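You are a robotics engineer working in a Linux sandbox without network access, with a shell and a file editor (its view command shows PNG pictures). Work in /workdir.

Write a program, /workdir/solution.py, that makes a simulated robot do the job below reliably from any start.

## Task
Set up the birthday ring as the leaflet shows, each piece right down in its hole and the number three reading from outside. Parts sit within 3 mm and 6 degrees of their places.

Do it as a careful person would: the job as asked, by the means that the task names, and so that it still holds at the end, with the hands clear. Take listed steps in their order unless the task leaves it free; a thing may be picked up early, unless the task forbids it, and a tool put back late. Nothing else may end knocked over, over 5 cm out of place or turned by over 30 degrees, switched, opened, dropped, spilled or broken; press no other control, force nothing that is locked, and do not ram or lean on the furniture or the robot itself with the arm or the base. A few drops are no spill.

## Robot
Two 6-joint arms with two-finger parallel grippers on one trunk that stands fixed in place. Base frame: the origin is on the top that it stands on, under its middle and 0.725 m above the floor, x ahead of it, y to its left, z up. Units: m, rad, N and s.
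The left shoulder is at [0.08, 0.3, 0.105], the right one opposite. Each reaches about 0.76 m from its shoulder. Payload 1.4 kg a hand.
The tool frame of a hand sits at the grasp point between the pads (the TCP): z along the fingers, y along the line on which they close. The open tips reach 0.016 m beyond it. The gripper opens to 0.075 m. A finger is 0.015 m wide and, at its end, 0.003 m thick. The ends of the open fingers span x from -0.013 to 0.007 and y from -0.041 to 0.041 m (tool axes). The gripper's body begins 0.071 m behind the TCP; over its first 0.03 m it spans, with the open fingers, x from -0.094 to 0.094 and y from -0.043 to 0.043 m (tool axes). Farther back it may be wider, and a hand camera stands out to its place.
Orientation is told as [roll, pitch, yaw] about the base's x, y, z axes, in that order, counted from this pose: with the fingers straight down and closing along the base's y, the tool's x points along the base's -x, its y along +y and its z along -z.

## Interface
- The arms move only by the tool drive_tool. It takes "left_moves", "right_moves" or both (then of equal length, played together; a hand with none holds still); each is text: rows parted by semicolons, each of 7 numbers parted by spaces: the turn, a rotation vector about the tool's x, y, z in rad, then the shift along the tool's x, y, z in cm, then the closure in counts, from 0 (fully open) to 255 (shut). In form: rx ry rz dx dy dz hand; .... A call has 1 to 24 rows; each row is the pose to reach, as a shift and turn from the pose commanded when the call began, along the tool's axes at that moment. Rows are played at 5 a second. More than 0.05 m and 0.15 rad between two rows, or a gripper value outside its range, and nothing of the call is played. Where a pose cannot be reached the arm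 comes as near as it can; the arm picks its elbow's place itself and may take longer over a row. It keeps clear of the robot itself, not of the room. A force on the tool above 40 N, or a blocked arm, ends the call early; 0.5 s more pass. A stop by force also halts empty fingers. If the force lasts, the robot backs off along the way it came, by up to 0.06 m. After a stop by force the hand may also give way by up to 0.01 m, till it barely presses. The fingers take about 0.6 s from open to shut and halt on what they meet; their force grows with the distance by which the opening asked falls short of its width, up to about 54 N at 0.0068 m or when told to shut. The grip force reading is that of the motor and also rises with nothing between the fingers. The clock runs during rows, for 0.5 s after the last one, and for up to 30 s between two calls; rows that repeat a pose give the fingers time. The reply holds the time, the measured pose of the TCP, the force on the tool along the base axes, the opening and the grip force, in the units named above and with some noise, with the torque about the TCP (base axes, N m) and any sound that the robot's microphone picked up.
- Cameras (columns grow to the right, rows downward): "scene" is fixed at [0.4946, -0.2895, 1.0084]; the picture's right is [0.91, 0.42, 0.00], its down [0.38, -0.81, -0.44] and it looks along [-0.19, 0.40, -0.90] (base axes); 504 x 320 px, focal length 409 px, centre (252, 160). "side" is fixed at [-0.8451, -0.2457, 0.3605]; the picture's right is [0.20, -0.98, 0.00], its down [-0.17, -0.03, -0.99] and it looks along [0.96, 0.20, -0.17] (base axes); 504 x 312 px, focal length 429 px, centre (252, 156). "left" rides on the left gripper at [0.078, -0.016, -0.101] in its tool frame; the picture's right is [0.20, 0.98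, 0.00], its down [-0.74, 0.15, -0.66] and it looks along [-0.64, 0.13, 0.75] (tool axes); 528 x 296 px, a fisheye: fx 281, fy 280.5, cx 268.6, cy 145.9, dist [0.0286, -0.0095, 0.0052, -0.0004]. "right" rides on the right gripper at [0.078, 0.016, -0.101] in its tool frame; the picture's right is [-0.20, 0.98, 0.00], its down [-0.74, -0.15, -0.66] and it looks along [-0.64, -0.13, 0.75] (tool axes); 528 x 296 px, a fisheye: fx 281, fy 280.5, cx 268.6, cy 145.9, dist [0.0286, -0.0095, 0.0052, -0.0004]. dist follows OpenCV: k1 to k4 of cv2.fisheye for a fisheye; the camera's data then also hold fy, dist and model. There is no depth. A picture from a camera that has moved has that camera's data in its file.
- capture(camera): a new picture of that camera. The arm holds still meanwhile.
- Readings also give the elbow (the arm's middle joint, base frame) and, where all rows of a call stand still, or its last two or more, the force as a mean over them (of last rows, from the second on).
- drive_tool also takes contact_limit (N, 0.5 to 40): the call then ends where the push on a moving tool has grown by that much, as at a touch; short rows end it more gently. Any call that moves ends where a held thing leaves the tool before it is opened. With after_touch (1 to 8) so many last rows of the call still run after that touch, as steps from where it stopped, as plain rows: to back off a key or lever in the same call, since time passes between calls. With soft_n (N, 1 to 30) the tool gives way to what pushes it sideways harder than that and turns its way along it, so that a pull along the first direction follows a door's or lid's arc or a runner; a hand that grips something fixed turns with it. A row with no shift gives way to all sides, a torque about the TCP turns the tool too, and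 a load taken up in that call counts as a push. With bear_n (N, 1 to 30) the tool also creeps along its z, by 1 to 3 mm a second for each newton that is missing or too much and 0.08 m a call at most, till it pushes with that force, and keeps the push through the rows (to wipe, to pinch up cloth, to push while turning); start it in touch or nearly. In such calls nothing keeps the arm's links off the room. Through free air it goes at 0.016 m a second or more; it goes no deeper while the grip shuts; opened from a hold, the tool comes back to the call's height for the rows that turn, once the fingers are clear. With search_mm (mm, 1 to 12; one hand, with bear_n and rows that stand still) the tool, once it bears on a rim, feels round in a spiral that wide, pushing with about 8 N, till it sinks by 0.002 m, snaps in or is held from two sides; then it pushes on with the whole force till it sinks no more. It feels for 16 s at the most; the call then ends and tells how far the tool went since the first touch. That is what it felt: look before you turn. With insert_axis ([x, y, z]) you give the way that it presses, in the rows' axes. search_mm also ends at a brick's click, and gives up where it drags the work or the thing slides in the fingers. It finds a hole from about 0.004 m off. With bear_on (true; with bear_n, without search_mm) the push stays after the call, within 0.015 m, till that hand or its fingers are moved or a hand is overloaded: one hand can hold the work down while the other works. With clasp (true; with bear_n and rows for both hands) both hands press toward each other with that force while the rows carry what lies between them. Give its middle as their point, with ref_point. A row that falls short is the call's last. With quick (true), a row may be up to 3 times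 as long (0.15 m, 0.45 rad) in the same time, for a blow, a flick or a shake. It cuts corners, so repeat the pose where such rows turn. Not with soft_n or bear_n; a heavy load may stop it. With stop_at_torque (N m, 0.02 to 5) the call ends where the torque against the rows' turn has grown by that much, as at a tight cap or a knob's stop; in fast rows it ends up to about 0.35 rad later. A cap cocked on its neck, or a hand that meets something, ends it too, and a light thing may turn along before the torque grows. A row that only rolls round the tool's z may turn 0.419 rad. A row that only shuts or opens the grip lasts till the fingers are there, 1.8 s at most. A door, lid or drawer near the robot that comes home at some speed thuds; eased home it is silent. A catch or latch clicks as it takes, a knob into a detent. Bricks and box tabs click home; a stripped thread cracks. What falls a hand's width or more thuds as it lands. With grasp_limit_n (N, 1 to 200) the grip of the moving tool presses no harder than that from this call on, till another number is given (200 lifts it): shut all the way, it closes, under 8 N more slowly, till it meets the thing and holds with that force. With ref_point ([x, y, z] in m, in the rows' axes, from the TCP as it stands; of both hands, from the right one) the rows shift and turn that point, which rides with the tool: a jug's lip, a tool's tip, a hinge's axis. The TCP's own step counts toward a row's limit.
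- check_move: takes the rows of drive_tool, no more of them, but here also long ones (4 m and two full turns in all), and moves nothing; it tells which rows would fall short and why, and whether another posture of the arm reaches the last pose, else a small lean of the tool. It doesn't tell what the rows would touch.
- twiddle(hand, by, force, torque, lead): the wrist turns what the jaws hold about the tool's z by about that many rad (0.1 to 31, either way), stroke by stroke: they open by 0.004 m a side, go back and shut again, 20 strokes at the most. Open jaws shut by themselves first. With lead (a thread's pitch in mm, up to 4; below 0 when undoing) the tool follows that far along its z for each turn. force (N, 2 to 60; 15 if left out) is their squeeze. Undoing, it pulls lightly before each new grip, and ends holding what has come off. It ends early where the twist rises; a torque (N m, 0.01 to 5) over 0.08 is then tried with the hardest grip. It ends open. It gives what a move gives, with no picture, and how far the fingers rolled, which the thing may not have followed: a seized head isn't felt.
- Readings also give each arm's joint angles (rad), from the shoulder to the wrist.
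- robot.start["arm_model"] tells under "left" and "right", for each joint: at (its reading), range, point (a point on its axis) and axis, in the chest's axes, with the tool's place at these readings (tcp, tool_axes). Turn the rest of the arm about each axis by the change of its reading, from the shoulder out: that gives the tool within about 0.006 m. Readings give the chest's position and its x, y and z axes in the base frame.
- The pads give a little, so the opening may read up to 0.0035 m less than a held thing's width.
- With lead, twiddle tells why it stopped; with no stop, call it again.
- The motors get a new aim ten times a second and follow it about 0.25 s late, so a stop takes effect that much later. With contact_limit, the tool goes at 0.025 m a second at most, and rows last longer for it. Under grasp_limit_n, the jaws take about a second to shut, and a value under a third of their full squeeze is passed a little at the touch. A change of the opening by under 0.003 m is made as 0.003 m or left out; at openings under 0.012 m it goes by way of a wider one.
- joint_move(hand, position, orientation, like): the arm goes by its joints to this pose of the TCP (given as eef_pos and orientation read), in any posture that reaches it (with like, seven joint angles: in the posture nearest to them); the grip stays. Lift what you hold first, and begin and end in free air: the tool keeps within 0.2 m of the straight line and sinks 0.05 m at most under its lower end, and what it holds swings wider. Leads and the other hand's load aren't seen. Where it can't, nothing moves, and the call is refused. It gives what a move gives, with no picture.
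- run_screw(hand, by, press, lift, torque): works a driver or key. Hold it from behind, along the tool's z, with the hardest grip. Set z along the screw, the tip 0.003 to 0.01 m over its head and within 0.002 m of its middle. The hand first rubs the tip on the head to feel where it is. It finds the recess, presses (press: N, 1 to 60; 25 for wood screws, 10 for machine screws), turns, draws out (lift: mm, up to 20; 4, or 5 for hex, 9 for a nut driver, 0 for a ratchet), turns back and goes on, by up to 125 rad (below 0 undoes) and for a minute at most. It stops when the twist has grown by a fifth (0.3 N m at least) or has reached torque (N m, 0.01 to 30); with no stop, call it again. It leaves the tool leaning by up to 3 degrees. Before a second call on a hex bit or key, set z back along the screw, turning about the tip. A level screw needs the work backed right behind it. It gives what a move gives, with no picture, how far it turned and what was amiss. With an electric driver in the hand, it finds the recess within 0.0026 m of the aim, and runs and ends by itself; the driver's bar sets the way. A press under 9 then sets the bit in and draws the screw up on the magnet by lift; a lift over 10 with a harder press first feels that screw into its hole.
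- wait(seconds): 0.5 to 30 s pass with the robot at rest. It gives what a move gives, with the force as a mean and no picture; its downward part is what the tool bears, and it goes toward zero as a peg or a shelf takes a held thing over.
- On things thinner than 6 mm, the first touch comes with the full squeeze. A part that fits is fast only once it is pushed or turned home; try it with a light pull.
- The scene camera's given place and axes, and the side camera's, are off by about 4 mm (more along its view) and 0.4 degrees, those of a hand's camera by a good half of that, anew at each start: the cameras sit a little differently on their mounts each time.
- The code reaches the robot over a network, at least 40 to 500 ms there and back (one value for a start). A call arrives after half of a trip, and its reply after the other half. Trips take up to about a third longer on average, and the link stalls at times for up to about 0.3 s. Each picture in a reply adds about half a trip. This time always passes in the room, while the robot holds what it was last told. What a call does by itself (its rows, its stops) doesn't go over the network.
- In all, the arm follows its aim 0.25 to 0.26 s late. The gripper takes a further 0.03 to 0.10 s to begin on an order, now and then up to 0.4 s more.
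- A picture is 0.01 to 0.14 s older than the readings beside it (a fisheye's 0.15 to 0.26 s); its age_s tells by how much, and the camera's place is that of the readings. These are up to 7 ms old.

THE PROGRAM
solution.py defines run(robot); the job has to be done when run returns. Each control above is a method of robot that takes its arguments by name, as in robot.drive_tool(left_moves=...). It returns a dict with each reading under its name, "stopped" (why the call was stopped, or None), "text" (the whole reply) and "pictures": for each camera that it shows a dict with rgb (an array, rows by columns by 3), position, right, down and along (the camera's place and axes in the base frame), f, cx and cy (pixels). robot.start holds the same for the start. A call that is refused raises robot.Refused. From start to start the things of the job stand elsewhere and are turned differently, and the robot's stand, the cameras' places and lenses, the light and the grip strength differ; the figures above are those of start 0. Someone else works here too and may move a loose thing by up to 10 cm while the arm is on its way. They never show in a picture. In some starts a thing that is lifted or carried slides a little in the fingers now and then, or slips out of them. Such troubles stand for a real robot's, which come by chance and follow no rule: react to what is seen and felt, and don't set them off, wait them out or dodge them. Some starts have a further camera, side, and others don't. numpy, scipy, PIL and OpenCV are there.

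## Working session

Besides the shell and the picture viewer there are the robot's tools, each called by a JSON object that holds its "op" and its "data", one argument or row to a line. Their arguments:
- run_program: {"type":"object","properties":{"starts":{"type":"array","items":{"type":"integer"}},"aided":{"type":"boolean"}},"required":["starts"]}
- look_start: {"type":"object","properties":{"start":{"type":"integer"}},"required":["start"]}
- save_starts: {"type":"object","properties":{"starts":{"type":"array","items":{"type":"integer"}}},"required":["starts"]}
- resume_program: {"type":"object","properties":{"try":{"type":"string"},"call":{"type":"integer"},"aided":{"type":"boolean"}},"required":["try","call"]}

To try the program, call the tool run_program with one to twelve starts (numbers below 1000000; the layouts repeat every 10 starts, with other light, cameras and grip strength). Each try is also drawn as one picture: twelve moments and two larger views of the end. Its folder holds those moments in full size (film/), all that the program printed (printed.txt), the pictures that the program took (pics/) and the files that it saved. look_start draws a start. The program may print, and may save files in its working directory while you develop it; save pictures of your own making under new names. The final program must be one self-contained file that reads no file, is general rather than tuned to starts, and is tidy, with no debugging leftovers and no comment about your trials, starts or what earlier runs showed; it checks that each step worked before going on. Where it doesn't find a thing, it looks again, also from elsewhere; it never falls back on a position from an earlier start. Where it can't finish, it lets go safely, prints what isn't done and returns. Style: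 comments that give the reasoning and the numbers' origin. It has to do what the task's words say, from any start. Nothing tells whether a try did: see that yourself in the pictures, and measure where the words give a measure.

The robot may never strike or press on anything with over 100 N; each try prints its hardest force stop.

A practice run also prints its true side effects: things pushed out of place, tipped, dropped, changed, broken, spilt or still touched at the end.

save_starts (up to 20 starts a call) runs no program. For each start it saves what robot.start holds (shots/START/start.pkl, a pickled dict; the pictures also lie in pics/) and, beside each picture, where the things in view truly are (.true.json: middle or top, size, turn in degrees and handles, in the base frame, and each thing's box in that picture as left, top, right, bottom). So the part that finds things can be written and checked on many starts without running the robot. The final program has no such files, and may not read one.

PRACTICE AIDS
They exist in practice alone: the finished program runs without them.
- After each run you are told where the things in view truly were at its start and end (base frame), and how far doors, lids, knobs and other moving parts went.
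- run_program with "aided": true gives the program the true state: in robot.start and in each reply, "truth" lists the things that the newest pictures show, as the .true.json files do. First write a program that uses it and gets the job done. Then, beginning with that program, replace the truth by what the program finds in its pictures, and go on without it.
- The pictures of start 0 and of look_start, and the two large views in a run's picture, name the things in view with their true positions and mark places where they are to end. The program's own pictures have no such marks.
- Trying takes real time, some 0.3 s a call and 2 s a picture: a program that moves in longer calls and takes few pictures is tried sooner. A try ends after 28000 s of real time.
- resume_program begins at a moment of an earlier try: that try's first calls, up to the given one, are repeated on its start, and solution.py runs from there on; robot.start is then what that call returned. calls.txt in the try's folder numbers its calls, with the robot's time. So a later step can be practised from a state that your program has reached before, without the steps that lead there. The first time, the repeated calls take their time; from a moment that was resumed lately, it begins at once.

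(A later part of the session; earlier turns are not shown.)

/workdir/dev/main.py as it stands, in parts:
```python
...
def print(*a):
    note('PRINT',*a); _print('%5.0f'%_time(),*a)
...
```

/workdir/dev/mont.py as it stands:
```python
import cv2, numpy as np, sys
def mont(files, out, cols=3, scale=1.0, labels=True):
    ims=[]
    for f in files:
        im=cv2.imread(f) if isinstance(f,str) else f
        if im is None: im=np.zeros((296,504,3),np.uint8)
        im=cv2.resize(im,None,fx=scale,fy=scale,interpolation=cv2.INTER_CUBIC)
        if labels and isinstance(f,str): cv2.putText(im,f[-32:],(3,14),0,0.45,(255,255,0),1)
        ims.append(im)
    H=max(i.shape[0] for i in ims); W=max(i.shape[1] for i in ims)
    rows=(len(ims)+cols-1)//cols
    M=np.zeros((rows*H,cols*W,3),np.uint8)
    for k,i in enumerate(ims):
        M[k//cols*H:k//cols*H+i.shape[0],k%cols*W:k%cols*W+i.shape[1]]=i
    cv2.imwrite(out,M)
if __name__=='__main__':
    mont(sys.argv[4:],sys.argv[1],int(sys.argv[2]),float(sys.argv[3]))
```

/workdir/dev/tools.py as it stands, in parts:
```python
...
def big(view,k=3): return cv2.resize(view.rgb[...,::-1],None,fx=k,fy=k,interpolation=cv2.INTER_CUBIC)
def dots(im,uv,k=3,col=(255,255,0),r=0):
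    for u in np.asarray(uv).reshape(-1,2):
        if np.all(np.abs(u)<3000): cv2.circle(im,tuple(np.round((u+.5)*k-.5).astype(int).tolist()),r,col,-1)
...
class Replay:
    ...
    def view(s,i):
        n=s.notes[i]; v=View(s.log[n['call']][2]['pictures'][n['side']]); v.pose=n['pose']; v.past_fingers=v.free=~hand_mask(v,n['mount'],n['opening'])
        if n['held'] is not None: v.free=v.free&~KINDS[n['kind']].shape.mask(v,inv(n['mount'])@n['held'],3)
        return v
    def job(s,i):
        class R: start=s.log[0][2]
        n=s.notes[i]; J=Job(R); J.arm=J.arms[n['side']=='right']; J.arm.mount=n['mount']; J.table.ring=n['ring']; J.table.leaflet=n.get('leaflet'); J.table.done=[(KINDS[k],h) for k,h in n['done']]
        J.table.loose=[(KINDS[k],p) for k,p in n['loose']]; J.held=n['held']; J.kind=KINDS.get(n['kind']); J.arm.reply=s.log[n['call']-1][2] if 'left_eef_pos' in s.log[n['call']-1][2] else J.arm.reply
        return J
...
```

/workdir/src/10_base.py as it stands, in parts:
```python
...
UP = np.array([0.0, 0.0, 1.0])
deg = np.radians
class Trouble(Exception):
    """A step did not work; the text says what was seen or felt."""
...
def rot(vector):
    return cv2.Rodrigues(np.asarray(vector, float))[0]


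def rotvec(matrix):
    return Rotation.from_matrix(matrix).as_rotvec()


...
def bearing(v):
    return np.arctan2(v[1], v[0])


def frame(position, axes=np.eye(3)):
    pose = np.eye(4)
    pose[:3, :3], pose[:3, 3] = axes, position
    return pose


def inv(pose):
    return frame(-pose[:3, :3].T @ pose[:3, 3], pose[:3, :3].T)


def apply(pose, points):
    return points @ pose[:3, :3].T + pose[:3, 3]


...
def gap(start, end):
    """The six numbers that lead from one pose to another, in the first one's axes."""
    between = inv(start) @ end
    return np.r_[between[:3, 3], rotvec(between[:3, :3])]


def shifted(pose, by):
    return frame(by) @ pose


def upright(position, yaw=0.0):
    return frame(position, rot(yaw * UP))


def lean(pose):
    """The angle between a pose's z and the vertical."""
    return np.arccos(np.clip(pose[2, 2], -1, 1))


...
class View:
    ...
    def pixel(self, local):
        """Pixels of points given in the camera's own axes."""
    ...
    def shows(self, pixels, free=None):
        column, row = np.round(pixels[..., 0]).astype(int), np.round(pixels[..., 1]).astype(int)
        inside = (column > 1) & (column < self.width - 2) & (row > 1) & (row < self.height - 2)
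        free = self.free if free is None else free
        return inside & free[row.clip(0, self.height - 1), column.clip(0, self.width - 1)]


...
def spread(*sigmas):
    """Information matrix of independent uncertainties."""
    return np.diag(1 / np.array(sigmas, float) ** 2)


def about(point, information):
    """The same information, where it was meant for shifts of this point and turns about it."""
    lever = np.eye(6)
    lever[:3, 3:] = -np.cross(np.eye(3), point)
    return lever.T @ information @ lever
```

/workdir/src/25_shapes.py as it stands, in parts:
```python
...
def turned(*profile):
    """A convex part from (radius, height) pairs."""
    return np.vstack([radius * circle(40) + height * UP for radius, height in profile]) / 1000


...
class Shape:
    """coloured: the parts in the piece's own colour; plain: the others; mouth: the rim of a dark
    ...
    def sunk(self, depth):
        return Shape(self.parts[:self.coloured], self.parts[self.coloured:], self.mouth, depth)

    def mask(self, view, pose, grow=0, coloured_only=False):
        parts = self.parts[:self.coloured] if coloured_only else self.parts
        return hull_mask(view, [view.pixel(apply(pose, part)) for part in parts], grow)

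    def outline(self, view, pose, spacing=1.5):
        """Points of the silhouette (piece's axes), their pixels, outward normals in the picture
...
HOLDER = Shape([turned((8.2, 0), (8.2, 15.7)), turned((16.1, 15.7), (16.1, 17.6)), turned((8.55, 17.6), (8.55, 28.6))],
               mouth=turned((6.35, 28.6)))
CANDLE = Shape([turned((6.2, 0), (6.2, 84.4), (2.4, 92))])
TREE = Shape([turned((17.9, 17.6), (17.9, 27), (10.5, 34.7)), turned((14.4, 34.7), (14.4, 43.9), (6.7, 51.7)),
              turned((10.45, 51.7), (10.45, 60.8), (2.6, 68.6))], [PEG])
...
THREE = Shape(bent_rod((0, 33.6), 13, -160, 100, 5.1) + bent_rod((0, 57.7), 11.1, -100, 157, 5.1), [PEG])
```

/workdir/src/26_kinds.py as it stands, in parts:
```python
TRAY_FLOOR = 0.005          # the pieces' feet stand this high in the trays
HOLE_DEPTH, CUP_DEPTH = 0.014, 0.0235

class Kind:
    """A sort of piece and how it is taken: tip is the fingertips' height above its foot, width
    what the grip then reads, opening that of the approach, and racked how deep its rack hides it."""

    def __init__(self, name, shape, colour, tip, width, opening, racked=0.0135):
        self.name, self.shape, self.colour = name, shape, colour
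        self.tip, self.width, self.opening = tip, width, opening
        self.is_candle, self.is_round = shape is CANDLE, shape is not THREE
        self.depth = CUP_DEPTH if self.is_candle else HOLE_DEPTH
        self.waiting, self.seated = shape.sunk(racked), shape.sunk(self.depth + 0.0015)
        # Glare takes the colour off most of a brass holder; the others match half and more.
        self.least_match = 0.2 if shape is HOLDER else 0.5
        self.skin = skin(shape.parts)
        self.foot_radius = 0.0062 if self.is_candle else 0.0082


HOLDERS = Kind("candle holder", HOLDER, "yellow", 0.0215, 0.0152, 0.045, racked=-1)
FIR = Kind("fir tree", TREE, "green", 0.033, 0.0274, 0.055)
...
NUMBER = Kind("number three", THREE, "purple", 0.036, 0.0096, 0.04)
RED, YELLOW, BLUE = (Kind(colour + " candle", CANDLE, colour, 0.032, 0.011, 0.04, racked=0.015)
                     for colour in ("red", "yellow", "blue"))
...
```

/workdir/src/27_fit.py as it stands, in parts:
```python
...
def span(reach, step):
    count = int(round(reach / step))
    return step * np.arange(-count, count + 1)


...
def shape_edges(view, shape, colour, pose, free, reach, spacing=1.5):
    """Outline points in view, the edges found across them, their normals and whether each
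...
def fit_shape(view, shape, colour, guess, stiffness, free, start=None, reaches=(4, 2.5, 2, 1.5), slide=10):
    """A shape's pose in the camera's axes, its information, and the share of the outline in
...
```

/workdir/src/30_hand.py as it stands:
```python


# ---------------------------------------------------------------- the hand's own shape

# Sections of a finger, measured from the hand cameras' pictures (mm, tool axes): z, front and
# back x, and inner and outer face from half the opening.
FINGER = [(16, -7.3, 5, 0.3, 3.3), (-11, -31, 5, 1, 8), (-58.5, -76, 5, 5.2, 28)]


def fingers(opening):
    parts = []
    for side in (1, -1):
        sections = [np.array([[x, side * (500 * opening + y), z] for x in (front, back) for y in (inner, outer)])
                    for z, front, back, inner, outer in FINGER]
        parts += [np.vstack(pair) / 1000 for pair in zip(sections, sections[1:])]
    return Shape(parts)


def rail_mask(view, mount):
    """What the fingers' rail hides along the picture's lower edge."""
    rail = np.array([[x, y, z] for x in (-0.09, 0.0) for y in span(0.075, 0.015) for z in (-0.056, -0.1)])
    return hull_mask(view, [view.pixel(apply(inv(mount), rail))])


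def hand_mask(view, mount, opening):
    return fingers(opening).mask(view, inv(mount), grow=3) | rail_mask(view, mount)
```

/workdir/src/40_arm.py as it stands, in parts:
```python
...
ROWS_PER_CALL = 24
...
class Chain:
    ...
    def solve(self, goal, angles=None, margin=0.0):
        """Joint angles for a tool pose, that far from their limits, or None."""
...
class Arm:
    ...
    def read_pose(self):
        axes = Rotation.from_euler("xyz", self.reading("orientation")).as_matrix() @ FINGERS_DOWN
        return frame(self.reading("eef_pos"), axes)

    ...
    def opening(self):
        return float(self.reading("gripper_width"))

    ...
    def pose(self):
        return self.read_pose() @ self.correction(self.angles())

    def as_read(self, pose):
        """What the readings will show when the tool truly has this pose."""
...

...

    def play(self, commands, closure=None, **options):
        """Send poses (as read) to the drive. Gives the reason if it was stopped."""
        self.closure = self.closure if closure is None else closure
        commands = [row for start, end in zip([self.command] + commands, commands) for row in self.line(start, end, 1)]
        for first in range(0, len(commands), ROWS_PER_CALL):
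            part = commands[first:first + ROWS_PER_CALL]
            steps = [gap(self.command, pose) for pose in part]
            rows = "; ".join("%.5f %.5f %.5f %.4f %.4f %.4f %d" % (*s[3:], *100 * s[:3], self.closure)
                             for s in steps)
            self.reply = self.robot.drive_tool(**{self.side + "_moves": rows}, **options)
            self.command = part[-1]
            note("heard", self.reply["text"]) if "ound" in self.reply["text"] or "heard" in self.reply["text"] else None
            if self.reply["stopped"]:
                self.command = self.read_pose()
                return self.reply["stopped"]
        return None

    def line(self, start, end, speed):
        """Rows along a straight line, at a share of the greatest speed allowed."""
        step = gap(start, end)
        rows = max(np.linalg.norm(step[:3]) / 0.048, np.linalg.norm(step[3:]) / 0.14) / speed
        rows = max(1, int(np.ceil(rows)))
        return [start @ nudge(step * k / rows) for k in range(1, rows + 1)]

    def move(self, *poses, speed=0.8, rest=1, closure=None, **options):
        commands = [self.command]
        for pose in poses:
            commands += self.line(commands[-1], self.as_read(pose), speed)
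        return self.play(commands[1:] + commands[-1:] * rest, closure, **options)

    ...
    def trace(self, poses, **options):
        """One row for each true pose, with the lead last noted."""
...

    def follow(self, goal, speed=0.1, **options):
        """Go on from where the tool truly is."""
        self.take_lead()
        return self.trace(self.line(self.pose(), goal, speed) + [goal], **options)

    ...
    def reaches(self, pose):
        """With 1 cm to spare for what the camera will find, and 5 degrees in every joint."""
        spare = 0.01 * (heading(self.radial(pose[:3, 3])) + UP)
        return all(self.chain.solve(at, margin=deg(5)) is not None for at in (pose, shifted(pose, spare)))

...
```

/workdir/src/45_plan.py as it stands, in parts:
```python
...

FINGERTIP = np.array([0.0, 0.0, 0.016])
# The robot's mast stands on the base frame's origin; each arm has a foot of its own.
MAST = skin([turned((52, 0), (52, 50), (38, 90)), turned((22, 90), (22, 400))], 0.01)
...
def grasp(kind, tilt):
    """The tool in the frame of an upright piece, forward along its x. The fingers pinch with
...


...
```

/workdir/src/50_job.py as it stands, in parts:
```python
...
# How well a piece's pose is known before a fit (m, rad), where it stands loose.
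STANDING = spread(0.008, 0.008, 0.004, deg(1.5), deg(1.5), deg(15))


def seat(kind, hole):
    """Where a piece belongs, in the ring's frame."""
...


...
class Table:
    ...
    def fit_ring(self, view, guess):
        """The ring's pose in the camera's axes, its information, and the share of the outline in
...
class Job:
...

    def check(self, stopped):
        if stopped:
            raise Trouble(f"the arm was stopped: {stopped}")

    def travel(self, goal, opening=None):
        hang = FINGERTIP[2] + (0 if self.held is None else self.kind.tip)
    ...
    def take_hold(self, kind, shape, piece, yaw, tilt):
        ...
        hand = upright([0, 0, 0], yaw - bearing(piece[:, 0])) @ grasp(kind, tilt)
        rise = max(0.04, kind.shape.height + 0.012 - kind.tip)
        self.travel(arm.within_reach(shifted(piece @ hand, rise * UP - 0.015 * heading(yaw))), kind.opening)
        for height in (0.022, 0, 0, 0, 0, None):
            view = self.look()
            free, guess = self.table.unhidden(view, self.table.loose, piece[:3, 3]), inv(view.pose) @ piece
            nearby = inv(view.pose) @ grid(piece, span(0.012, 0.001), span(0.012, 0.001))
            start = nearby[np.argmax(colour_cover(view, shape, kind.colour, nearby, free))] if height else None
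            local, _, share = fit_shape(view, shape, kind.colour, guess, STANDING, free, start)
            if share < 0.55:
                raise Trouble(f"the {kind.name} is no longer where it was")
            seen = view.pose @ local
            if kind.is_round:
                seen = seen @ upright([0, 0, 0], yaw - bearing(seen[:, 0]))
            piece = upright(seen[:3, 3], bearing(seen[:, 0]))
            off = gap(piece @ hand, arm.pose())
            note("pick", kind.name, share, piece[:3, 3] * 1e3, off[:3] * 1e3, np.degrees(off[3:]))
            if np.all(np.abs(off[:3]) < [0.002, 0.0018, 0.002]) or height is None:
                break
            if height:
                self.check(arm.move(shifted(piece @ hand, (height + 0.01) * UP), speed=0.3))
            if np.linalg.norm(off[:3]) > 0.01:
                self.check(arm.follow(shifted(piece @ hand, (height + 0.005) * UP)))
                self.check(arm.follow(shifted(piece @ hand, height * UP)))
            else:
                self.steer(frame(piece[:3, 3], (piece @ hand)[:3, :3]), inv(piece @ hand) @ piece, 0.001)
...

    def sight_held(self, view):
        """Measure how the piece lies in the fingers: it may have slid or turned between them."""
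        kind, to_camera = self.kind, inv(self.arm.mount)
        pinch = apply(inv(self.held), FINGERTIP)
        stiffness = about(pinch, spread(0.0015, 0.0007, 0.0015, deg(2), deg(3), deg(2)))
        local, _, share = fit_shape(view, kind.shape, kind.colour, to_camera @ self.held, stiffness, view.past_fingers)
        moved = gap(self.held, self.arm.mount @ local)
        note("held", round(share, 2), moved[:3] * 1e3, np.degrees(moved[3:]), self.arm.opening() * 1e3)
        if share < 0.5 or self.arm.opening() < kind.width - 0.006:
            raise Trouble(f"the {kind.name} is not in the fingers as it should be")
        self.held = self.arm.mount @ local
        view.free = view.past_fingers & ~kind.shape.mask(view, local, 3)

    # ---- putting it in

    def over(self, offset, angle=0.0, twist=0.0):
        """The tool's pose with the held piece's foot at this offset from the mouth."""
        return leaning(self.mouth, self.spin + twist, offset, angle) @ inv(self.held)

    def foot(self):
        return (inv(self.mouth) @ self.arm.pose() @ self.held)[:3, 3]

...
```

```bash
cd /workdir && cat > /tmp/a.py <<'E'
exec(open('dev/tools.py').read())
ims=[]
for run in ['014_start10','014_start3','014_start5','014_start7']:
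    R=Replay(run); idx=[i for i,n in enumerate(R.notes) if n['kind']=='number three']
    for i in idx[:3]:
        n=R.notes[i]; p=n['pose']@inv(n['mount'])@n['held']; t=[t for t in R.log[n['call']][2]['truth'] if 'three' in t['name']][0]
        print(run,i,n['tag'],'lean',round(np.degrees(lean(p)),1),'yaw',round(np.degrees(bearing(p[:,0])),1),t['tilt'],t['yaw'],'tool',np.degrees(rotvec(n['held'][:3,:3].T@grasp(NUMBER,0)[:3,:3].T)))
    i=idx[0]; v=R.view(i)
    for j,col in ((i,(255,255,0)),(i+1,(0,255,0))):
        im=big(v,5); loc=inv(R.notes[i]['mount'])@R.notes[j]['held']; pts,px,nn,part=THREE.outline(v,loc); dots(im,px[v.shows(px,v.past_fingers)],5,col,1); ims.append(im[200:950,1220:1420])
mont(ims,'v/a.png',8)
E
python3 /tmp/a.py;  grep -h "seat .*candle " runs/014*/notes.txt | grep -v holder | cut -c11-50 | paste - - - 
```

```text
014_start10 51 view_ring lean 8.7 yaw -36.8 8 -36.0 tool [ -0.46 -14.51  -0.08]
014_start10 52 hover lean 13.4 yaw -127.8 18 -129.0 tool [-0.45 -9.5  -1.61]
014_start10 53 hover lean 12.6 yaw -128.5 13 -129.0 tool [ -0.42 -14.12  -1.47]
014_start3 57 view_ring lean 10.0 yaw -44.0 9 -43.0 tool [ -0.53 -14.76   0.34]
014_start3 58 hover lean 13.2 yaw -132.2 10 -132.0 tool [ -0.55 -11.36  -0.06]
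014_start3 59 hover lean 13.7 yaw -131.8 10 -133.0 tool [ -1.   -10.59  -1.13]
014_start5 51 view_ring lean 9.6 yaw -29.1 9 -28.0 tool [ -0.55 -15.23   0.52]
014_start5 52 hover lean 13.6 yaw -134.1 18 -134.0 tool [-0.46 -9.98 -0.55]
014_start5 53 hover lean 12.8 yaw -134.6 18 -135.0 tool [-0.74 -9.53 -0.82]
014_start7 57 view_ring lean 10.6 yaw -30.5 10 -29.0 tool [ -0.28 -15.54   0.41]
014_start7 58 hover lean 13.3 yaw -115.0 9 -115.0 tool [ -0.24 -10.7   -0.78]
014_start7 59 hover lean 13.4 yaw -114.5 8 -116.0 tool [-0.94 -9.6  -1.93]
 red candle 0.92 [-0.2  0.5 -1.9] [-0.  	 yellow candle 0.96 [ 0.1  0.2 -0.8] [-0	 blue candle 0.98 [ 0.1 -0.2  0.1] [-0.2
 red candle 0.96 [ 0.1  0.7 -2.3] [ 0.2 	 yellow candle 0.88 [0.4 0.1 0.3] [-0.3 	 blue candle 1.0 [ 0.1 -0.2 -0.6] [-0.2 
 red candle 0.91 [-0.2  0.4 -0.2] [ 0.4 	 yellow candle 0.96 [0.5 0.3 0.2] [-0.  	 blue candle 0.99 [ 0.2 -0.8 -1.1] [-0.3
 red candle 0.94 [ 0.   0.4 -3.1] [0.2 0	 yellow candle 0.96 [ 0.6 -0.  -0.7] [-0	 blue candle 1.0 [ 0.  -0.7 -1.8] [ 0.  
 red candle 0.99 [-0.1 -0.3 -1.2] [-0.1 	 yellow candle 0.98 [-0.2  0.3  1.2] [-0	 blue candle 1.0 [ 0.1 -0.4 -0.5] [-0.3 
 yellow candle 0.91 [0.2 0.2 0.6] [-1. -	 blue candle 0.93 [ 0.2 -0.3 -1.2] [-0. 	 red candle 0.96 [ 0.1 -0.2 -0.9] [ 0.2 
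 red candle 0.86 [-0.4  0.   0.2] [ 0.3 	 yellow candle 0.95 [-0.2  0.2  0.2] [-0	 blue candle 0.98 [0.1 0.3 0.4] [-0.4  0
 red candle 0.93 [-0.1  0.2 -1.3] [ 0.1 	 yellow candle 0.95 [-0.1  0.1 -0.1] [-0	 blue candle 0.97 [-0.1  0.3 -0. ] [-0.7
 red candle 0.95 [ 0.2 -0.1 -0.4] [ 0.7 	 yellow candle 0.97 [-0.2 -0.3  0.8] [ 0	 blue candle 1.0 [-0.5 -0.1 -1.5] [-0.  
 red candle 0.95 [ 0.3 -0.5 -2.2] [0.1 0	 yellow candle 0.88 [-0.9 -0.3 -3.1] [-0	 blue candle 1.0 [-0.1  0.3 -0.1] [-0.6 
 red candle 0.92 [ 0.2 -0.  -2.3] [-0.3 	 yellow candle 0.98 [-0.5  0.   1.5] [-0	 blue candle 1.0 [-0.2 -0.1 -0.3] [-0.2 
 red candle 1.0 [ 0.1 -0.2 -1.9] [ 0.1  	 yellow candle 0.91 [-0.5  0.  -0.3] [-0	 blue candle 1.0 [-0.  -0.  -0.9] [-0.  
```

View /workdir/v/a.png

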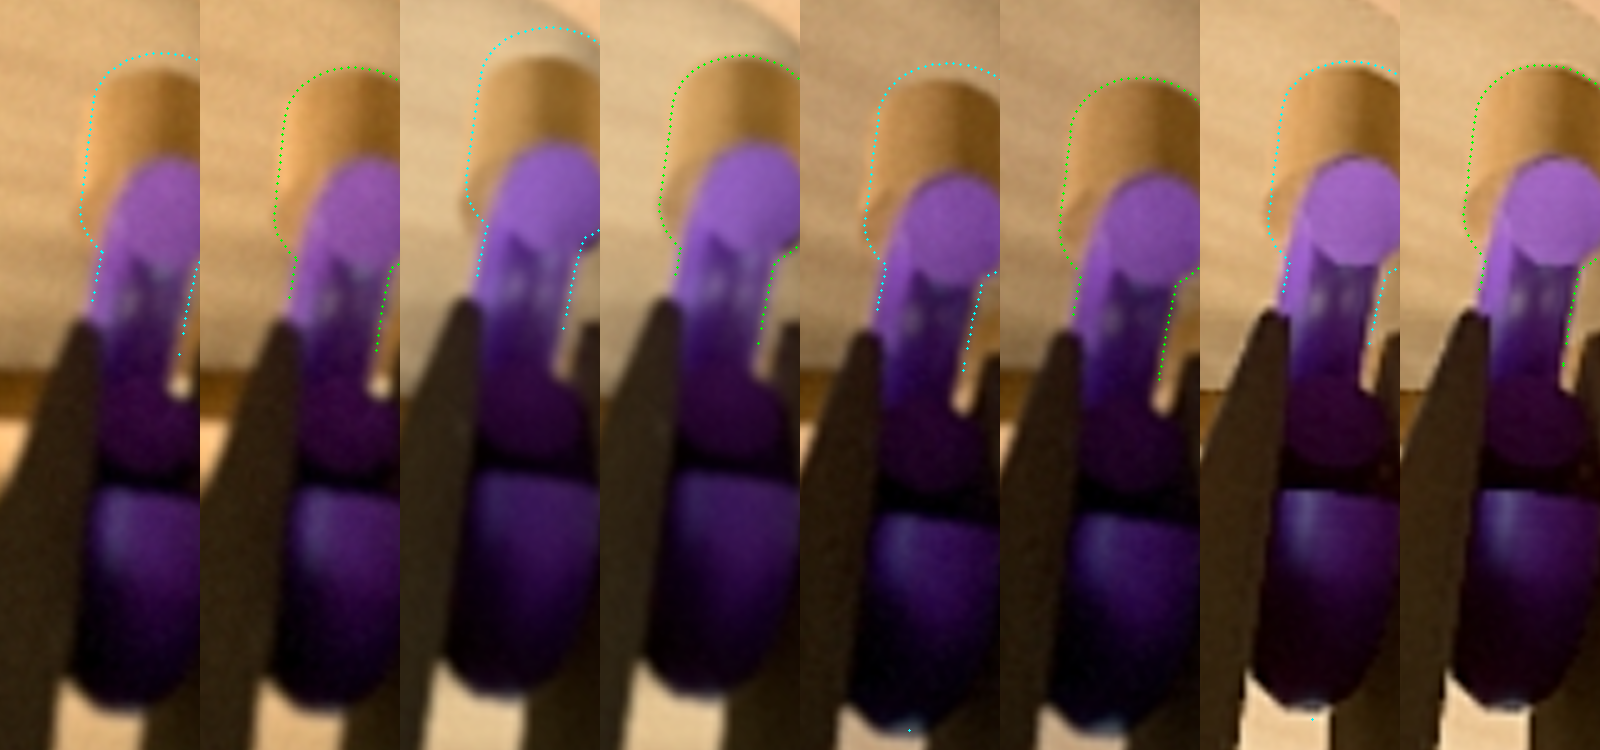

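```bash
cd /workdir && cat > dev/held.py <<'E'
exec(open('dev/tools.py').read())
import collections
NAMES={'candle holder':'candle holder','fir tree':'fir tree','toadstool':'toadstool','number three':'number three','red candle':'red birth','yellow candle':'yellow birth','blue candle':'blue birth'}
HALF={'candle holder':.0143,'fir tree':.0348,'toadstool':.0318,'number three':.0375}
def cases(runs):
    for run in runs:
        R=Replay(run)
        for i,n in enumerate(R.notes):
            if n['tag']=='view_ring' and n['kind'] and R.notes[i-1]['tag']=='take_hold' and i+2<len(R.notes) and R.notes[i+2]['tag']=='hover': yield run,R,i
def err(R,i,held):
    n=R.notes[i]; v=R.view(i); T=R.job(i).table; ring=v.pose@T.fit_ring(v,T.ring)[0]
    p=n['pose']@inv(n['mount'])@held; tr=R.log[n['call']][2]['truth']
    c=apply(p,HALF.get(n['kind'],.046)*UP); rc=apply(ring,.0095*UP); tring=[t for t in tr if t['name']=='birthday ring'][0]
    t=min([t for t in tr if NAMES[n['kind']] in t['name']],key=lambda t:np.linalg.norm(t['centre']-c))
    level=rot(np.cross(ring[:3,2],UP))
    d=level@(c-rc)-(np.array(t['centre'])-[*tring['centre'][:2],.0095])
    return np.r_[p[:3,:3].T@d*1e3, np.degrees(np.arccos((level@p[:3,2])[2]))-t['tilt']]
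if __name__=='__main__':
    E=collections.defaultdict(list)
    for run,R,i in cases([r[5:] for r in sorted(glob.glob('runs/014*'))]):
        k=R.notes[i]['kind']; k='candle' if k.endswith('candle') else k
        E[k].append(np.r_[err(R,i+1,R.notes[i]['held']),err(R,i+1,R.notes[i+2]['held'])])
    for k,e in E.items():
        e=np.array(e); print(k,len(e)); print(' med',np.median(e,0)); print(' mad',1.5*np.median(abs(e-np.median(e,0)),0)); print(' max',abs(e).max(0))
E
python3 dev/held.py
```

```text
candle holder 24
 med [ 0.56 -0.11 -0.84  0.28  0.99 -0.12 -0.66  0.46]
 mad [0.93 0.43 0.84 0.45 0.64 0.37 0.32 0.42]
 max [2.18 1.24 2.14 2.36 1.71 1.37 1.33 1.32]
fir tree 8
 med [-0.26 -0.36  0.08 -0.08 -0.97 -0.62  1.27  1.32]
 mad [0.83 0.71 0.83 0.4  0.82 0.79 0.22 0.35]
 max [1.14 1.42 0.95 2.43 1.68 1.24 1.77 1.8 ]
toadstool 8
 med [-0.5   0.02 -0.14  0.16  0.31 -0.01 -0.02  1.35]
 mad [0.63 0.76 0.24 0.75 0.34 0.69 0.37 0.18]
 max [1.43 1.32 0.66 1.4  0.91 0.99 0.74 1.65]
number three 8
 med [-3.56 -0.19 -0.46  1.01 -2.92 -0.43 -1.63  1.65]
 mad [1.24 0.49 1.03 1.51 0.91 0.49 0.84 4.38]
 max [4.64 0.85 2.6  3.69 4.45 0.82 3.21 5.19]
candle 19
 med [-0.51 -0.28 -0.76  0.71  0.19 -0.28  0.1   0.64]
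 mad [0.83 0.8  1.21 1.05 0.93 0.68 0.71 1.51]
 max [ 3.08  1.48 19.48  1.81  2.68  1.24 16.01  4.73]
```

```bash
cd /workdir && python3 - <<'E'
def sub(p,a,b,n=1):
    s=open(p).read(); assert s.count(a)>=1,(p,a); open(p,'w').write(s.replace(a,b) if n==0 else s.replace(a,b,n))
sub('src/25_shapes.py','''        return Shape(self.parts[:self.coloured], self.parts[self.coloured:], self.mouth, depth)
''','''        """The shape as it shows in a hole. A coloured foot ends there in an edge; a wooden one doesn't."""
        coloured = [np.maximum(part, [-1, -1, depth]) for part in self.parts[:self.coloured]]
        return Shape(coloured, self.parts[self.coloured:], self.mouth, depth - 1e-4)
''')
sub('src/26_kinds.py','shape.sunk(self.depth + 0.0015)','shape.sunk(self.depth)')
E
cat > /tmp/a.py <<'E'
exec(open('dev/tools.py').read())
C=[]
for run in [r[5:] for r in sorted(glob.glob('runs/014*'))]:
    R=Replay(run); txt=open(f'runs/{run}/notes.txt').read().split('\n')
    for k,l in enumerate(txt):
        w=l.split()
        if len(w)>4 and w[1]=='pick' and w[3]=='candle':
            i=int(txt[k-1].split()[2]); p=np.array([float(x) for x in l.split('[')[1].split(']')[0].split()])/1e3
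            if p[2]<0.013: C.append((R.view(i),w[2],upright(p)))
    del R
C=C[::2]; print(len(C))
for low,sh,top,rt in [(15,84.4,92,2.4),(14,84.4,92,2.4),(13,84.4,92,2.4),(12,84.4,92,2.4),(16,84.4,92,2.4),(14,84,92,1.5),(14,84,91,2.0),(14,83,91,1.5)]:
    S=Shape([turned((6.2,low),(6.2,sh),(rt,top))]); out=[]
    for v,c,p in C:
        loc,_,share=fit_shape(v,S,c,inv(v.pose)@p,STANDING,v.free)
        pts,ed,n,f=shape_edges(v,S,c,loc,v.free,2); m=np.sum((ed-v.pixel(apply(loc,pts)))*n,1)
        out.append([share,np.median(m[f&(pts[:,2]<low/1e3+1e-4)]),np.median(m[f&(pts[:,2]>sh/1e3+1e-3)]),np.median(m[f&(pts[:,2]>.03)&(pts[:,2]<.08)]),*gap(p,v.pose@loc)[:3]*1e3,np.degrees(lean(v.pose@loc))])
    print(low,sh,top,rt,np.nanmedian(out,0),np.nanstd(out,0))
E
python3 /tmp/a.py 2>&1 | grep -v -i warn
```

```text
  return _methods._mean(a, axis=axis, dtype=dtype,
  ret = ret.dtype.type(ret / rcount)
31
15 84.4 92 2.4 [ 0.95 -0.11 -0.14 -0.38 -3.06 -1.39  1.05  0.78] [0.04 0.17 0.21 0.26 1.8  1.36 0.98 0.6 ]
14 84.4 92 2.4 [ 0.95 -0.01 -0.05 -0.21 -2.   -0.74  0.35  0.6 ] [0.03 0.12 0.14 0.17 1.36 0.98 0.92 0.49]
13 84.4 92 2.4 [ 0.96  0.03 -0.03 -0.07 -1.32 -0.41  0.18  0.74] [0.03 0.06 0.08 0.14 1.23 0.93 0.87 0.44]
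12 84.4 92 2.4 [ 0.95  0.08 -0.03 -0.02 -0.54 -0.16 -0.05  0.82] [0.03 0.07 0.08 0.12 1.28 0.86 0.92 0.38]
16 84.4 92 2.4 [ 0.95 -0.25 -0.25 -0.57 -4.12 -2.07  1.39  0.88] [0.03 0.19 0.18 0.3  2.17 1.62 1.07 0.66]
14 84 92 1.5 [ 0.95 -0.13 -0.03 -0.37 -3.18 -1.19  1.96  0.75] [0.03 0.17 0.13 0.25 1.55 1.28 0.9  0.46]
14 84 91 2.0 [ 0.95 -0.13 -0.03 -0.3  -3.11 -1.48  2.09  0.81] [0.03 0.2  0.17 0.25 1.65 1.31 1.07 0.57]
14 83 91 1.5 [ 0.95 -0.07 -0.02 -0.18 -3.33 -1.68  2.63  1.3 ] [0.03 0.22 0.2  0.32 2.44 1.76 1.09 0.71]
```

```bash
cd /workdir && python3 - <<'E'
def sub(p,a,b,n=1):
    s=open(p).read(); assert s.count(a)>=1,(p,a); open(p,'w').write(s.replace(a,b) if n==0 else s.replace(a,b,n))
sub('src/25_shapes.py','''        """The shape as it shows in a hole. A coloured foot ends there in an edge; a wooden one doesn't."""
        coloured = [np.maximum(part, [-1, -1, depth]) for part in self.parts[:self.coloured]]
        return Shape(coloured, self.parts[self.coloured:], self.mouth, depth - 1e-4)
''','''        return Shape(self.parts[:self.coloured], self.parts[self.coloured:], self.mouth, depth)
''')
sub('src/25_shapes.py','''CANDLE = Shape([turned((6.2, 0), (6.2, 84.4), (2.4, 92))])
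''','''# In its rack a candle ends in a clear edge; without that only its tip would tell its height.
CANDLE, RACKED_CANDLE = (Shape([turned((6.2, low), (6.2, 84.4), (2.4, 92))]) for low in (0, 12.5))
''')
s=open('src/26_kinds.py').read()
s=s.replace('''what the grip then reads, opening that of the approach, and racked how deep its rack hides it."""''','''what the grip then reads, opening that of the approach, and waiting what shows of it in its tray."""''')
s=s.replace('opening, racked=0.0135):','opening, waiting=None):').replace('shape.sunk(racked), shape.sunk(self.depth)','waiting or shape.sunk(RACK_DEPTH), shape.sunk(self.depth + 0.0015)')
s=s.replace('HOLE_DEPTH, CUP_DEPTH = 0.014, 0.0235','HOLE_DEPTH, CUP_DEPTH, RACK_DEPTH = 0.014, 0.0235, 0.0135').replace('0.0215, 0.0152, 0.045, racked=-1','0.0222, 0.0152, 0.045, HOLDER').replace('0.04, racked=0.015','0.04, RACKED_CANDLE')
open('src/26_kinds.py','w').write(s)

s=open('src/40_arm.py').read()
i,j=s.index('    def play('),s.index('    def line(')
s=s[:i]+'''    def play(self, commands, closure=None, **options):
        """Send poses (as read) to the drive. Raises Trouble if the arm is stopped or can't follow."""
        self.closure = self.closure if closure is None else closure
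        shortfalls = 0
        while commands:
            rows = [row for start, end in zip([self.command] + commands, commands) for row in self.line(start, end, 1)]
            part, commands = rows[:ROWS_PER_CALL], rows[ROWS_PER_CALL:]
            steps = [gap(self.command, pose) for pose in part]
            text = "; ".join("%.5f %.5f %.5f %.4f %.4f %.4f %d" % (*s[3:], *100 * s[:3], self.closure) for s in steps)
            self.reply = self.robot.drive_tool(**{self.side + "_moves": text}, **options)
            note("heard", self.reply["text"]) if "ound" in self.reply["text"] or "heard" in self.reply["text"] else None
            read, fell_short = self.read_pose(), "out of reach" in self.reply["text"]
            # After a stop or a row that falls short, the drive counts on from where the tool is.
            self.command = read if self.reply["stopped"] or fell_short else part[-1]
            shortfalls += fell_short
            if self.reply["stopped"] or shortfalls > 3:
                raise Trouble(f"the arm was stopped: {self.reply['stopped'] or 'out of reach'}")
            if fell_short:
                note("short", [l for l in self.reply["text"].split("\\n") if "reach" in l])
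                nearest = np.argmin([np.linalg.norm(gap(read, row) * [1, 1, 1, 0.3, 0.3, 0.3]) for row in part])
                commands = part[nearest + 2:] + commands

'''+s[j:]
s=s.replace("return self.play(","self.play(").replace("return self.trace(","self.trace(")
s=s.replace('''        return all(self.chain.solve(at, margin=deg(5)) is not None for at in (pose, shifted(pose, spare)))''','''        return all(self.chain.solve(self.as_read(at), margin=deg(4)) is not None for at in (pose, shifted(pose, spare)))''').replace("and 5 degrees in every","and 4 degrees in every")
open('src/40_arm.py','w').write(s)

import re
s=open('src/50_job.py').read()
s=s.replace('''    def check(self, stopped):
        if stopped:
            raise Trouble(f"the arm was stopped: {stopped}")

''','')
s=re.sub(r'self\.check\((.*)\)\n',r'\1\n',s)
s=s.replace('''            local, _, share = fit_shape(view, shape, kind.colour, guess, STANDING, free, start)
''','''            local, _, share = fit_shape(view, shape, kind.colour, guess, STANDING if height else SIGHTED, free, start)
''').replace('''deg(1.5), deg(1.5), deg(15))
''','''deg(1.5), deg(1.5), deg(15))
SIGHTED = spread(0.003, 0.003, 0.0015, deg(1.5), deg(1.5), deg(10))
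''').replace('[0.002, 0.0018, 0.002]','[0.002, 0.0018, 0.0017]')
i,j=s.index('    def sight_held('),s.index('    # ---- putting it in')
s=s[:i]+'''    def sight_held(self, view):
        """Measure how the piece lies in the fingers: it may have slid or turned between them."""
        kind, to_camera = self.kind, inv(self.arm.mount)
        if self.arm.opening() < kind.width / 2:
            raise Trouble(f"the {kind.name} has slipped out of the fingers")
        local, share = fit_held(view, kind, to_camera @ self.held, to_camera)
        moved = gap(self.held, self.arm.mount @ local)
        note("held", round(share, 2), moved[:3] * 1e3, np.degrees(moved[3:]), self.arm.opening() * 1e3)
        if share < 0.5:
            raise Trouble(f"the {kind.name} is not in the fingers as it should be")
        self.held = self.arm.mount @ local
        view.free = view.past_fingers & ~kind.shape.mask(view, local, 3)

'''+s[j:]
open('src/50_job.py','w').write(s)
sub('src/45_plan.py','FINGERTIP = np.array([0.0, 0.0, 0.016])\n','')
s=open('src/30_hand.py').read()
s=s.replace('# Sections of a finger','FINGERTIP = np.array([0.0, 0.0, 0.016])\n# Sections of a finger')
s+='''

def fit_held(view, kind, guess, tool):
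    """The pose of the piece in the fingers and the share of its outline on edges; guess and tool
    are poses in the camera's axes. The camera hardly tells a slide from a turn, so the piece
    counts as unmoved unless another pose suits the picture clearly better."""
    def fit(start, size):
        pinch = apply(inv(start) @ tool, FINGERTIP)
        stiffness = about(pinch, spread(*size * np.array([0.001, 0.0007, 0.001, deg(0.8), deg(0.8), deg(0.8)])))
        pose, _, share = fit_shape(view, kind.shape, kind.colour, start, stiffness, view.past_fingers, slide=6)
        count = view.shows(kind.shape.outline(view, pose)[1], view.past_fingers).sum()
        return count * (2 * share - 1), count, share, pose

    unmoved = fit(guess, 1)
    pivots = [tool @ frame(FINGERTIP, rot([0, turn, 0])) @ frame(-FINGERTIP) @ inv(tool) for turn in deg(span(32, 8))]
    moved = max((fit(pivot @ guess @ frame(slide * UP), 2) for pivot, slide in product(pivots, span(0.015, 0.005))),
                key=lambda entry: entry[0])
    note(" alt", unmoved[:3], moved[:3], gap(guess, moved[3])[:3] * 1e3, np.degrees(gap(guess, moved[3])[3:]))
    _, _, share, pose = moved if moved[0] > unmoved[0] + 0.25 * unmoved[1] else unmoved
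    return pose, share
'''
open('src/30_hand.py','w').write(s)
E
cat > /tmp/a.py <<'E'
exec(open('dev/held.py').read().split("if __name__")[0])
import time
np.set_printoptions(precision=1)
def note(*a): print('   ',*[np.round(np.array(x,float),1) if not isinstance(x,str) else x for x in a],end=' ')
for run,R,i in cases(['014_start10','014_start5','014_start7']):
    n=R.notes[i]; k=KINDS[n['kind']]; tc=inv(n['mount']); t=time.time(); print(k.name[:6],end='')
    loc,sh=fit_held(R.view(i+1),k,tc@n['held'],tc); print(err(R,i+1,n['mount']@loc),round(time.time()-t,1))
E
python3 /tmp/a.py 2>&1 | grep -v -i warn
```

```text
candle     alt [ 60.  130.    0.7] [ 65.  131.    0.7] [ 1.9 -0.2  0.8] [-0.3 -2.7  0.1] [ 1.1 -0.3 -1.1  0. ] 1.1
candle     alt [ 64.  129.    0.7] [ 73.1 132.    0.8] [ 0.7 -0.2  1.3] [-0.6 -0.9  0. ] [ 1.   0.2 -0.6  0.7] 1.0
candle     alt [ 95.  133.    0.9] [ 98.  134.    0.9] [1.7 0.  1.2] [-0.4 -0.5  0.1] [ 1.7  0.2 -0.7  0.1] 1.1
fir tr     alt [136.1 144.    1. ] [141. 145.   1.] [-0.2  0.3  0.9] [ 0.8 -1.3  0.1] [-0.3 -0.1  0.9  0.8] 1.2
toadst     alt [ 94.  148.    0.8] [ 93.  147.    0.8] [1.3 0.7 0.1] [ 1.1 -1.  -0.1] [-0.1 -0.1 -0.1  1.3] 1.1
number     alt [48.5 94.   0.8] [57.6 90.   0.8] [ 4.5 -0.2 -1.9] [ 0.1 -7.   0.7] [-2.5  0.2 -0.1  1.1] 2.2
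red ca     alt [39.5 85.   0.7] [ 78.2 131.    0.8] [ -2.1  -1.7 -13.9] [-2.6  7.9 -0.1] [0.4 0.1 5.2 6.2] 1.0
candle     alt [ 69.  133.    0.8] [ 70.  134.    0.8] [0.3 0.  0.5] [-0.2  0.5  0. ] [ 0.2 -0.3 -0.4  0.4] 1.1
candle     alt [ 90.  136.    0.8] [ 93.  137.    0.8] [ 0.9 -0.1  1.4] [-0.2 -0.1 -0. ] [-0.4 -0.5 -0.4  0.1] 1.1
candle     alt [101.  137.    0.9] [104.  136.    0.9] [ 0.2 -0.   0.6] [-0.3 -1.2  0.1] [ 1.6  0.7 -0.7  0.9] 1.1
fir tr     alt [139. 143.   1.] [137. 141.   1.] [1.2 0.5 1.7] [ 1.1 -2.9 -0.1] [-1.2  0.1  0.8  0.9] 1.2
toadst     alt [108.  152.    0.9] [109.  151.    0.9] [ 1.3  0.4 -0.2] [ 0.7 -1.4 -0.3] [0.6 0.6 0.  1.2] 1.1
number     alt [ -4.  102.    0.5] [71.  91.   0.9] [ 3.2 -0.4 -0.1] [ 0.1 -8.2  0.9] [-6.8 -0.2  0.2 -7.1] 2.2
red ca     alt [89.  99.   0.9] [90. 98.  1.] [1.6 0.  1.9] [-0.  -1.  -0.1] [ 0.5  1.1  0.  -0.5] 1.0
yellow     alt [79.4 97.   0.9] [94. 96.  1.] [3.1 0.  1.4] [ 0.9 -7.7  0.1] [ 1.3  0.6  0.3 -0. ] 1.1
blue c     alt [113. 113.   1.] [111. 111.   1.] [ 1.  -0.1  0.4] [-0.1 -0.8 -0. ] [-0.2  0.5  0.3  1. ] 1.0
candle     alt [107.  131.    0.9] [108.  132.    0.9] [1.1 0.  0.7] [-0.1 -0.9 -0.1] [ 1.1  0.2 -0.8 -0.2] 1.1
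candle     alt [ 99.  137.    0.9] [ 99.7 138.    0.9] [-1.   0.2 -0.6] [0.5 0.5 0.1] [ 1.3  0.8 -1.1  0.7] 1.1
candle     alt [101.  131.    0.9] [101.2 131.    0.9] [-0.7 -0.1 -2.1] [-0.4  1.   0. ] [-0.  -0.3 -0.6  0.9] 1.1
fir tr     alt [146. 146.   1.] [146. 146.   1.] [ 0.7 -0.1  1.2] [ 0.2 -1.8 -0. ] [ 0.3 -0.7  0.6  1.2] 1.2
toadst     alt [105.  147.    0.9] [104.1 147.    0.9] [ 1.  -0.2 -0.1] [-0.  -1.3 -0.2] [ 0.4  0.1 -0.6  1.4] 1.1
number     alt [61.4 90.   0.8] [90. 90.  1.] [ 4.  -0.3 -3.5] [ 0.4 -7.1  1.9] [-3.7 -0.7 -2.7  6.4] 2.3
red ca     alt [101. 105.   1.] [106. 106.   1.] [1.1 0.1 2.5] [ 0.4 -0.6 -0.1] [ 1.1 -0.2 -1.2  1.4] 1.0
yellow     alt [88.8 99.   0.9] [91. 93.  1.] [ 3.3  0.2 -0.5] [ 1.3 -6.4  0.3] [-0.3  0.7  1.  -1.1] 1.1
blue c     alt [ 99. 101.   1.] [102. 102.   1.] [ 1.8 -0.   1.2] [-0.  -0.2 -0.2] [-0.6 -0.8  0.9  1.8] 1.0
```

```bash
cd /workdir && cat > /tmp/a.py <<'E'
exec(open('dev/tools.py').read())
ims=[]
def crop(v,loc,shape,k=5,W=400,H=760):
    im=big(v,k); pts,px,nn,part=shape.outline(v,loc); dots(im,px,k,(0,255,0),1)
    c=((px.min(0)+px.max(0))/2*k).astype(int); im=cv2.copyMakeBorder(im,500,500,500,500,0)
    return im[c[1]+500-H//2:c[1]+500+H//2,c[0]+500-W//2:c[0]+500+W//2]
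for run in ['014_start5','014_start4']:
    R=Replay(run); idx=[i for i,n in enumerate(R.notes) if n['kind']=='number three']; i=idx[0]
    loc=inv(R.notes[i]['mount'])@R.notes[i]['held']
    ims+= [crop(R.view(i-1),loc,THREE),crop(R.view(i+1),loc,THREE)]
    k=0
    for j,n in enumerate(R.notes):
        if ('number three',0) in n['done'] and n['tag'] in('hover','place'):
            v=R.view(j); T=R.job(j).table; loc=T.fit_ring(v,T.ring)[0]@seat(NUMBER,0)
            e=inv(loc)[:3,3]; face=abs(e[1])/np.linalg.norm(e)
            if face>0.45 and v.shows(v.pixel(apply(loc,THREE.core))).mean()>0.97 and k<2:
                loc=fit_shape(v,NUMBER.seated,'purple',loc,STANDING,v.free)[0]; ims.append(crop(v,loc,THREE)); k+=1
mont(ims,'v/a.png',4)
E
python3 /tmp/a.py 2>&1 | grep -v -i warn
```

```text
(no output)
```

View /workdir/v/a.png

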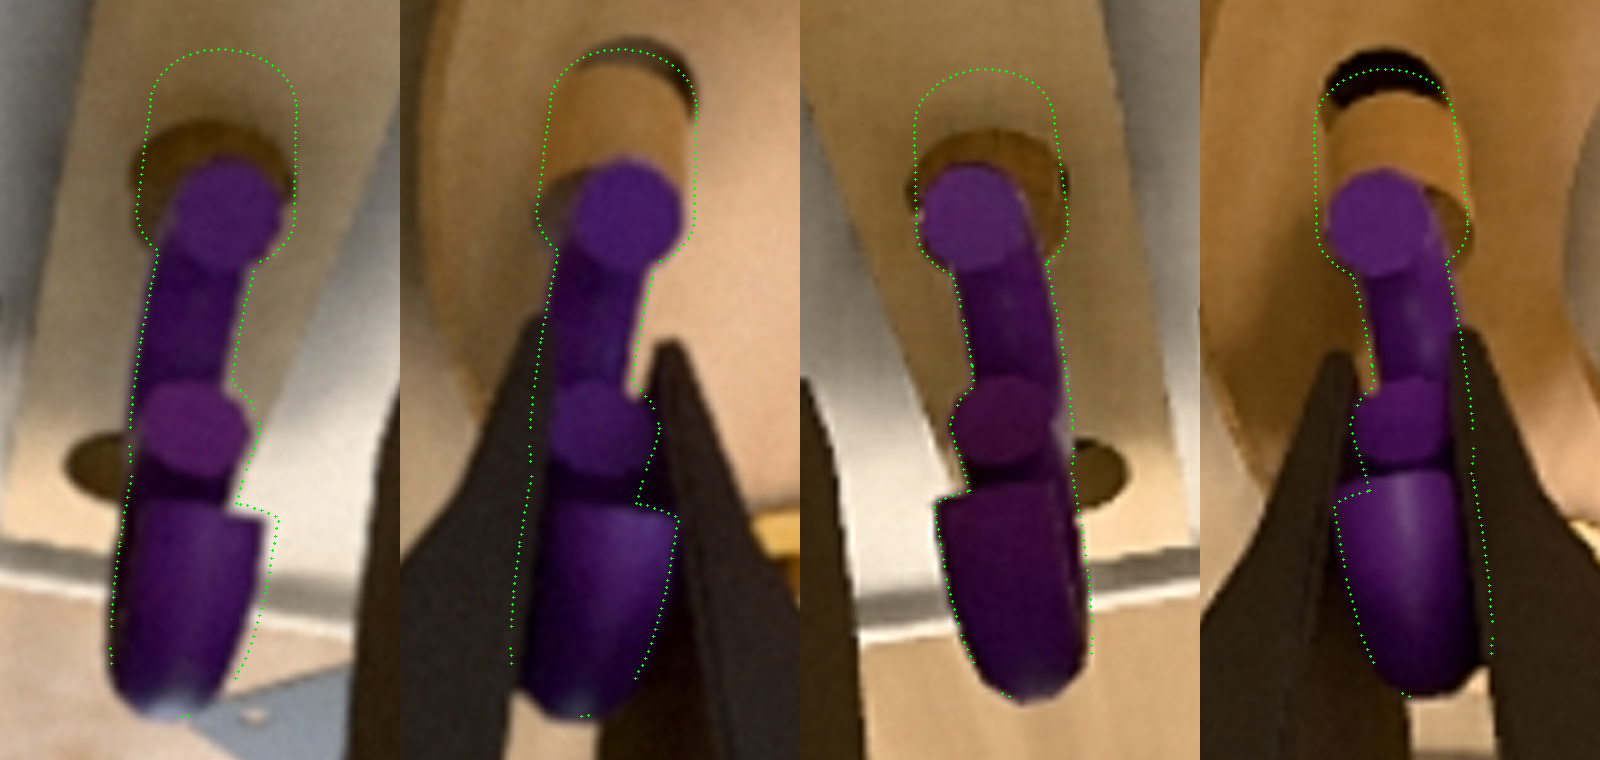

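```bash
cd /workdir && cat > /tmp/a.py <<'E'
exec(open('dev/tools.py').read())
R=Replay('014_start4')
for t in R.log[0][2]['truth']: print(t)
for t in R.log[R.notes[-1]['call']][2]['truth']: print(t)
P=np.vstack(THREE.parts); print(P.min(0)*1e3,P.max(0)*1e3)
E
python3 /tmp/a.py 2>&1 | cut -c1-200
```

```text
{'name': 'birthday ring', 'centre': [0.276, -0.212, 0.01], 'size': [0.224, 0.223, 0.019], 'yaw': -90.0, 'tilt': 0, 'foot_top_z': [0.0, 0.019]}
{'name': 'candle holder', 'centre': [0.23, 0.15, 0.02], 'size': [0.032, 0.032, 0.029], 'yaw': 1.0, 'tilt': 0, 'foot_top_z': [0.005, 0.034]}
{'name': 'red birthday candle', 'centre': [0.313, 0.044, 0.051], 'size': [0.012, 0.012, 0.092], 'yaw': 1.0, 'tilt': 0, 'foot_top_z': [0.005, 0.097]}
{'name': 'candle holder', 'centre': [0.232, 0.096, 0.02], 'size': [0.032, 0.032, 0.029], 'yaw': 1.0, 'tilt': 0, 'foot_top_z': [0.005, 0.034]}
{'name': 'yellow birthday candle', 'centre': [0.31, 0.152, 0.051], 'size': [0.012, 0.012, 0.092], 'yaw': 1.0, 'tilt': 0, 'foot_top_z': [0.005, 0.097]}
{'name': 'candle holder', 'centre': [0.233, 0.042, 0.02], 'size': [0.032, 0.032, 0.029], 'yaw': 1.0, 'tilt': 0, 'foot_top_z': [0.005, 0.034]}
{'name': 'blue birthday candle', 'centre': [0.311, 0.098, 0.051], 'size': [0.012, 0.012, 0.092], 'yaw': 1.0, 'tilt': 0, 'foot_top_z': [0.005, 0.097]}
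{'name': 'wooden number three', 'centre': [0.289, -0.443, 0.043], 'size': [0.036, 0.016, 0.076], 'yaw': -87.0, 'tilt': 0, 'foot_top_z': [0.005, 0.081]}
{'name': 'wooden fir tree', 'centre': [0.286, -0.387, 0.04], 'size': [0.036, 0.036, 0.069], 'yaw': -87.0, 'tilt': 0, 'foot_top_z': [0.005, 0.074]}
{'name': 'wooden toadstool', 'centre': [0.292, -0.495, 0.037], 'size': [0.036, 0.036, 0.063], 'yaw': -87.0, 'tilt': 0, 'foot_top_z': [0.005, 0.068]}
{'name': 'figure tray', 'centre': [0.289, -0.441, 0.009], 'size': [0.19, 0.13, 0.017], 'yaw': -87.0, 'tilt': 0, 'foot_top_z': [0.0, 0.017]}
{'name': 'birthday ring leaflet', 'centre': [0.607, -0.171, 0.133], 'size': [0.42, 0.193, 0.265], 'yaw': -91.0, 'tilt': 0, 'foot_top_z': [0.0, 0.265]}
{'name': 'candle tray', 'centre': [0.272, 0.097, 0.009], 'size': [0.19, 0.19, 0.017], 'yaw': -89.0, 'tilt': 0, 'foot_top_z': [0.0, 0.017]}
{'name': 'birthday ring', 'centre': [0.276, -0.213, 0.01], 'size': [0.224, 0.223, 0.019], 'yaw': -91.0, 'tilt': 0, 'foot_top_z': [0.0, 0.019]}
{'name': 'candle holder', 'centre': [0.235, -0.138, 0.02], 'size': [0.032, 0.032, 0.029], 'yaw': -30.0, 'tilt': 0, 'foot_top_z': [0.005, 0.034]}
{'name': 'red birthday candle', 'centre': [0.232, -0.286, 0.056], 'size': [0.012, 0.012, 0.092], 'yaw': -96.0, 'tilt': 0, 'foot_top_z': [0.01, 0.102]}
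{'name': 'candle holder', 'centre': [0.361, -0.214, 0.02], 'size': [0.032, 0.032, 0.029], 'yaw': -57.0, 'tilt': 0, 'foot_top_z': [0.005, 0.034]}
{'name': 'yellow birthday candle', 'centre': [0.361, -0.214, 0.056], 'size': [0.012, 0.012, 0.092], 'yaw': -46.0, 'tilt': 0, 'foot_top_z': [0.01, 0.102]}
{'name': 'candle holder', 'centre': [0.233, -0.286, 0.02], 'size': [0.032, 0.032, 0.029], 'yaw': -92.0, 'tilt': 0, 'foot_top_z': [0.005, 0.034]}
{'name': 'blue birthday candle', 'centre': [0.235, -0.138, 0.056], 'size': [0.012, 0.012, 0.092], 'yaw': -14.0, 'tilt': 0, 'foot_top_z': [0.01, 0.102]}
{'name': 'wooden number three', 'centre': [0.191, -0.213, 0.043], 'size': [0.036, 0.016, 0.076], 'yaw': -90.0, 'tilt': 0, 'foot_top_z': [0.005, 0.081]}
{'name': 'wooden fir tree', 'centre': [0.318, -0.287, 0.04], 'size': [0.036, 0.036, 0.069], 'yaw': -10.0, 'tilt': 0, 'foot_top_z': [0.005, 0.074]}
{'name': 'wooden toadstool', 'centre': [0.32, -0.139, 0.037], 'size': [0.036, 0.036, 0.063], 'yaw': -16.0, 'tilt': 0, 'foot_top_z': [0.005, 0.068]}
{'name': 'figure tray', 'centre': [0.291, -0.441, 0.009], 'size': [0.19, 0.13, 0.017], 'yaw': -87.0, 'tilt': 0, 'foot_top_z': [0.0, 0.017]}
{'name': 'birthday ring leaflet', 'centre': [0.607, -0.171, 0.133], 'size': [0.42, 0.193, 0.265], 'yaw': -91.0, 'tilt': 0, 'foot_top_z': [0.0, 0.265]}
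{'name': 'candle tray', 'centre': [0.272, 0.103, 0.009], 'size': [0.19, 0.19, 0.017], 'yaw': -88.0, 'tilt': 0, 'foot_top_z': [0.0, 0.017]}
[-17.01  -8.2    0.  ] [18.06  8.2  73.65]
```

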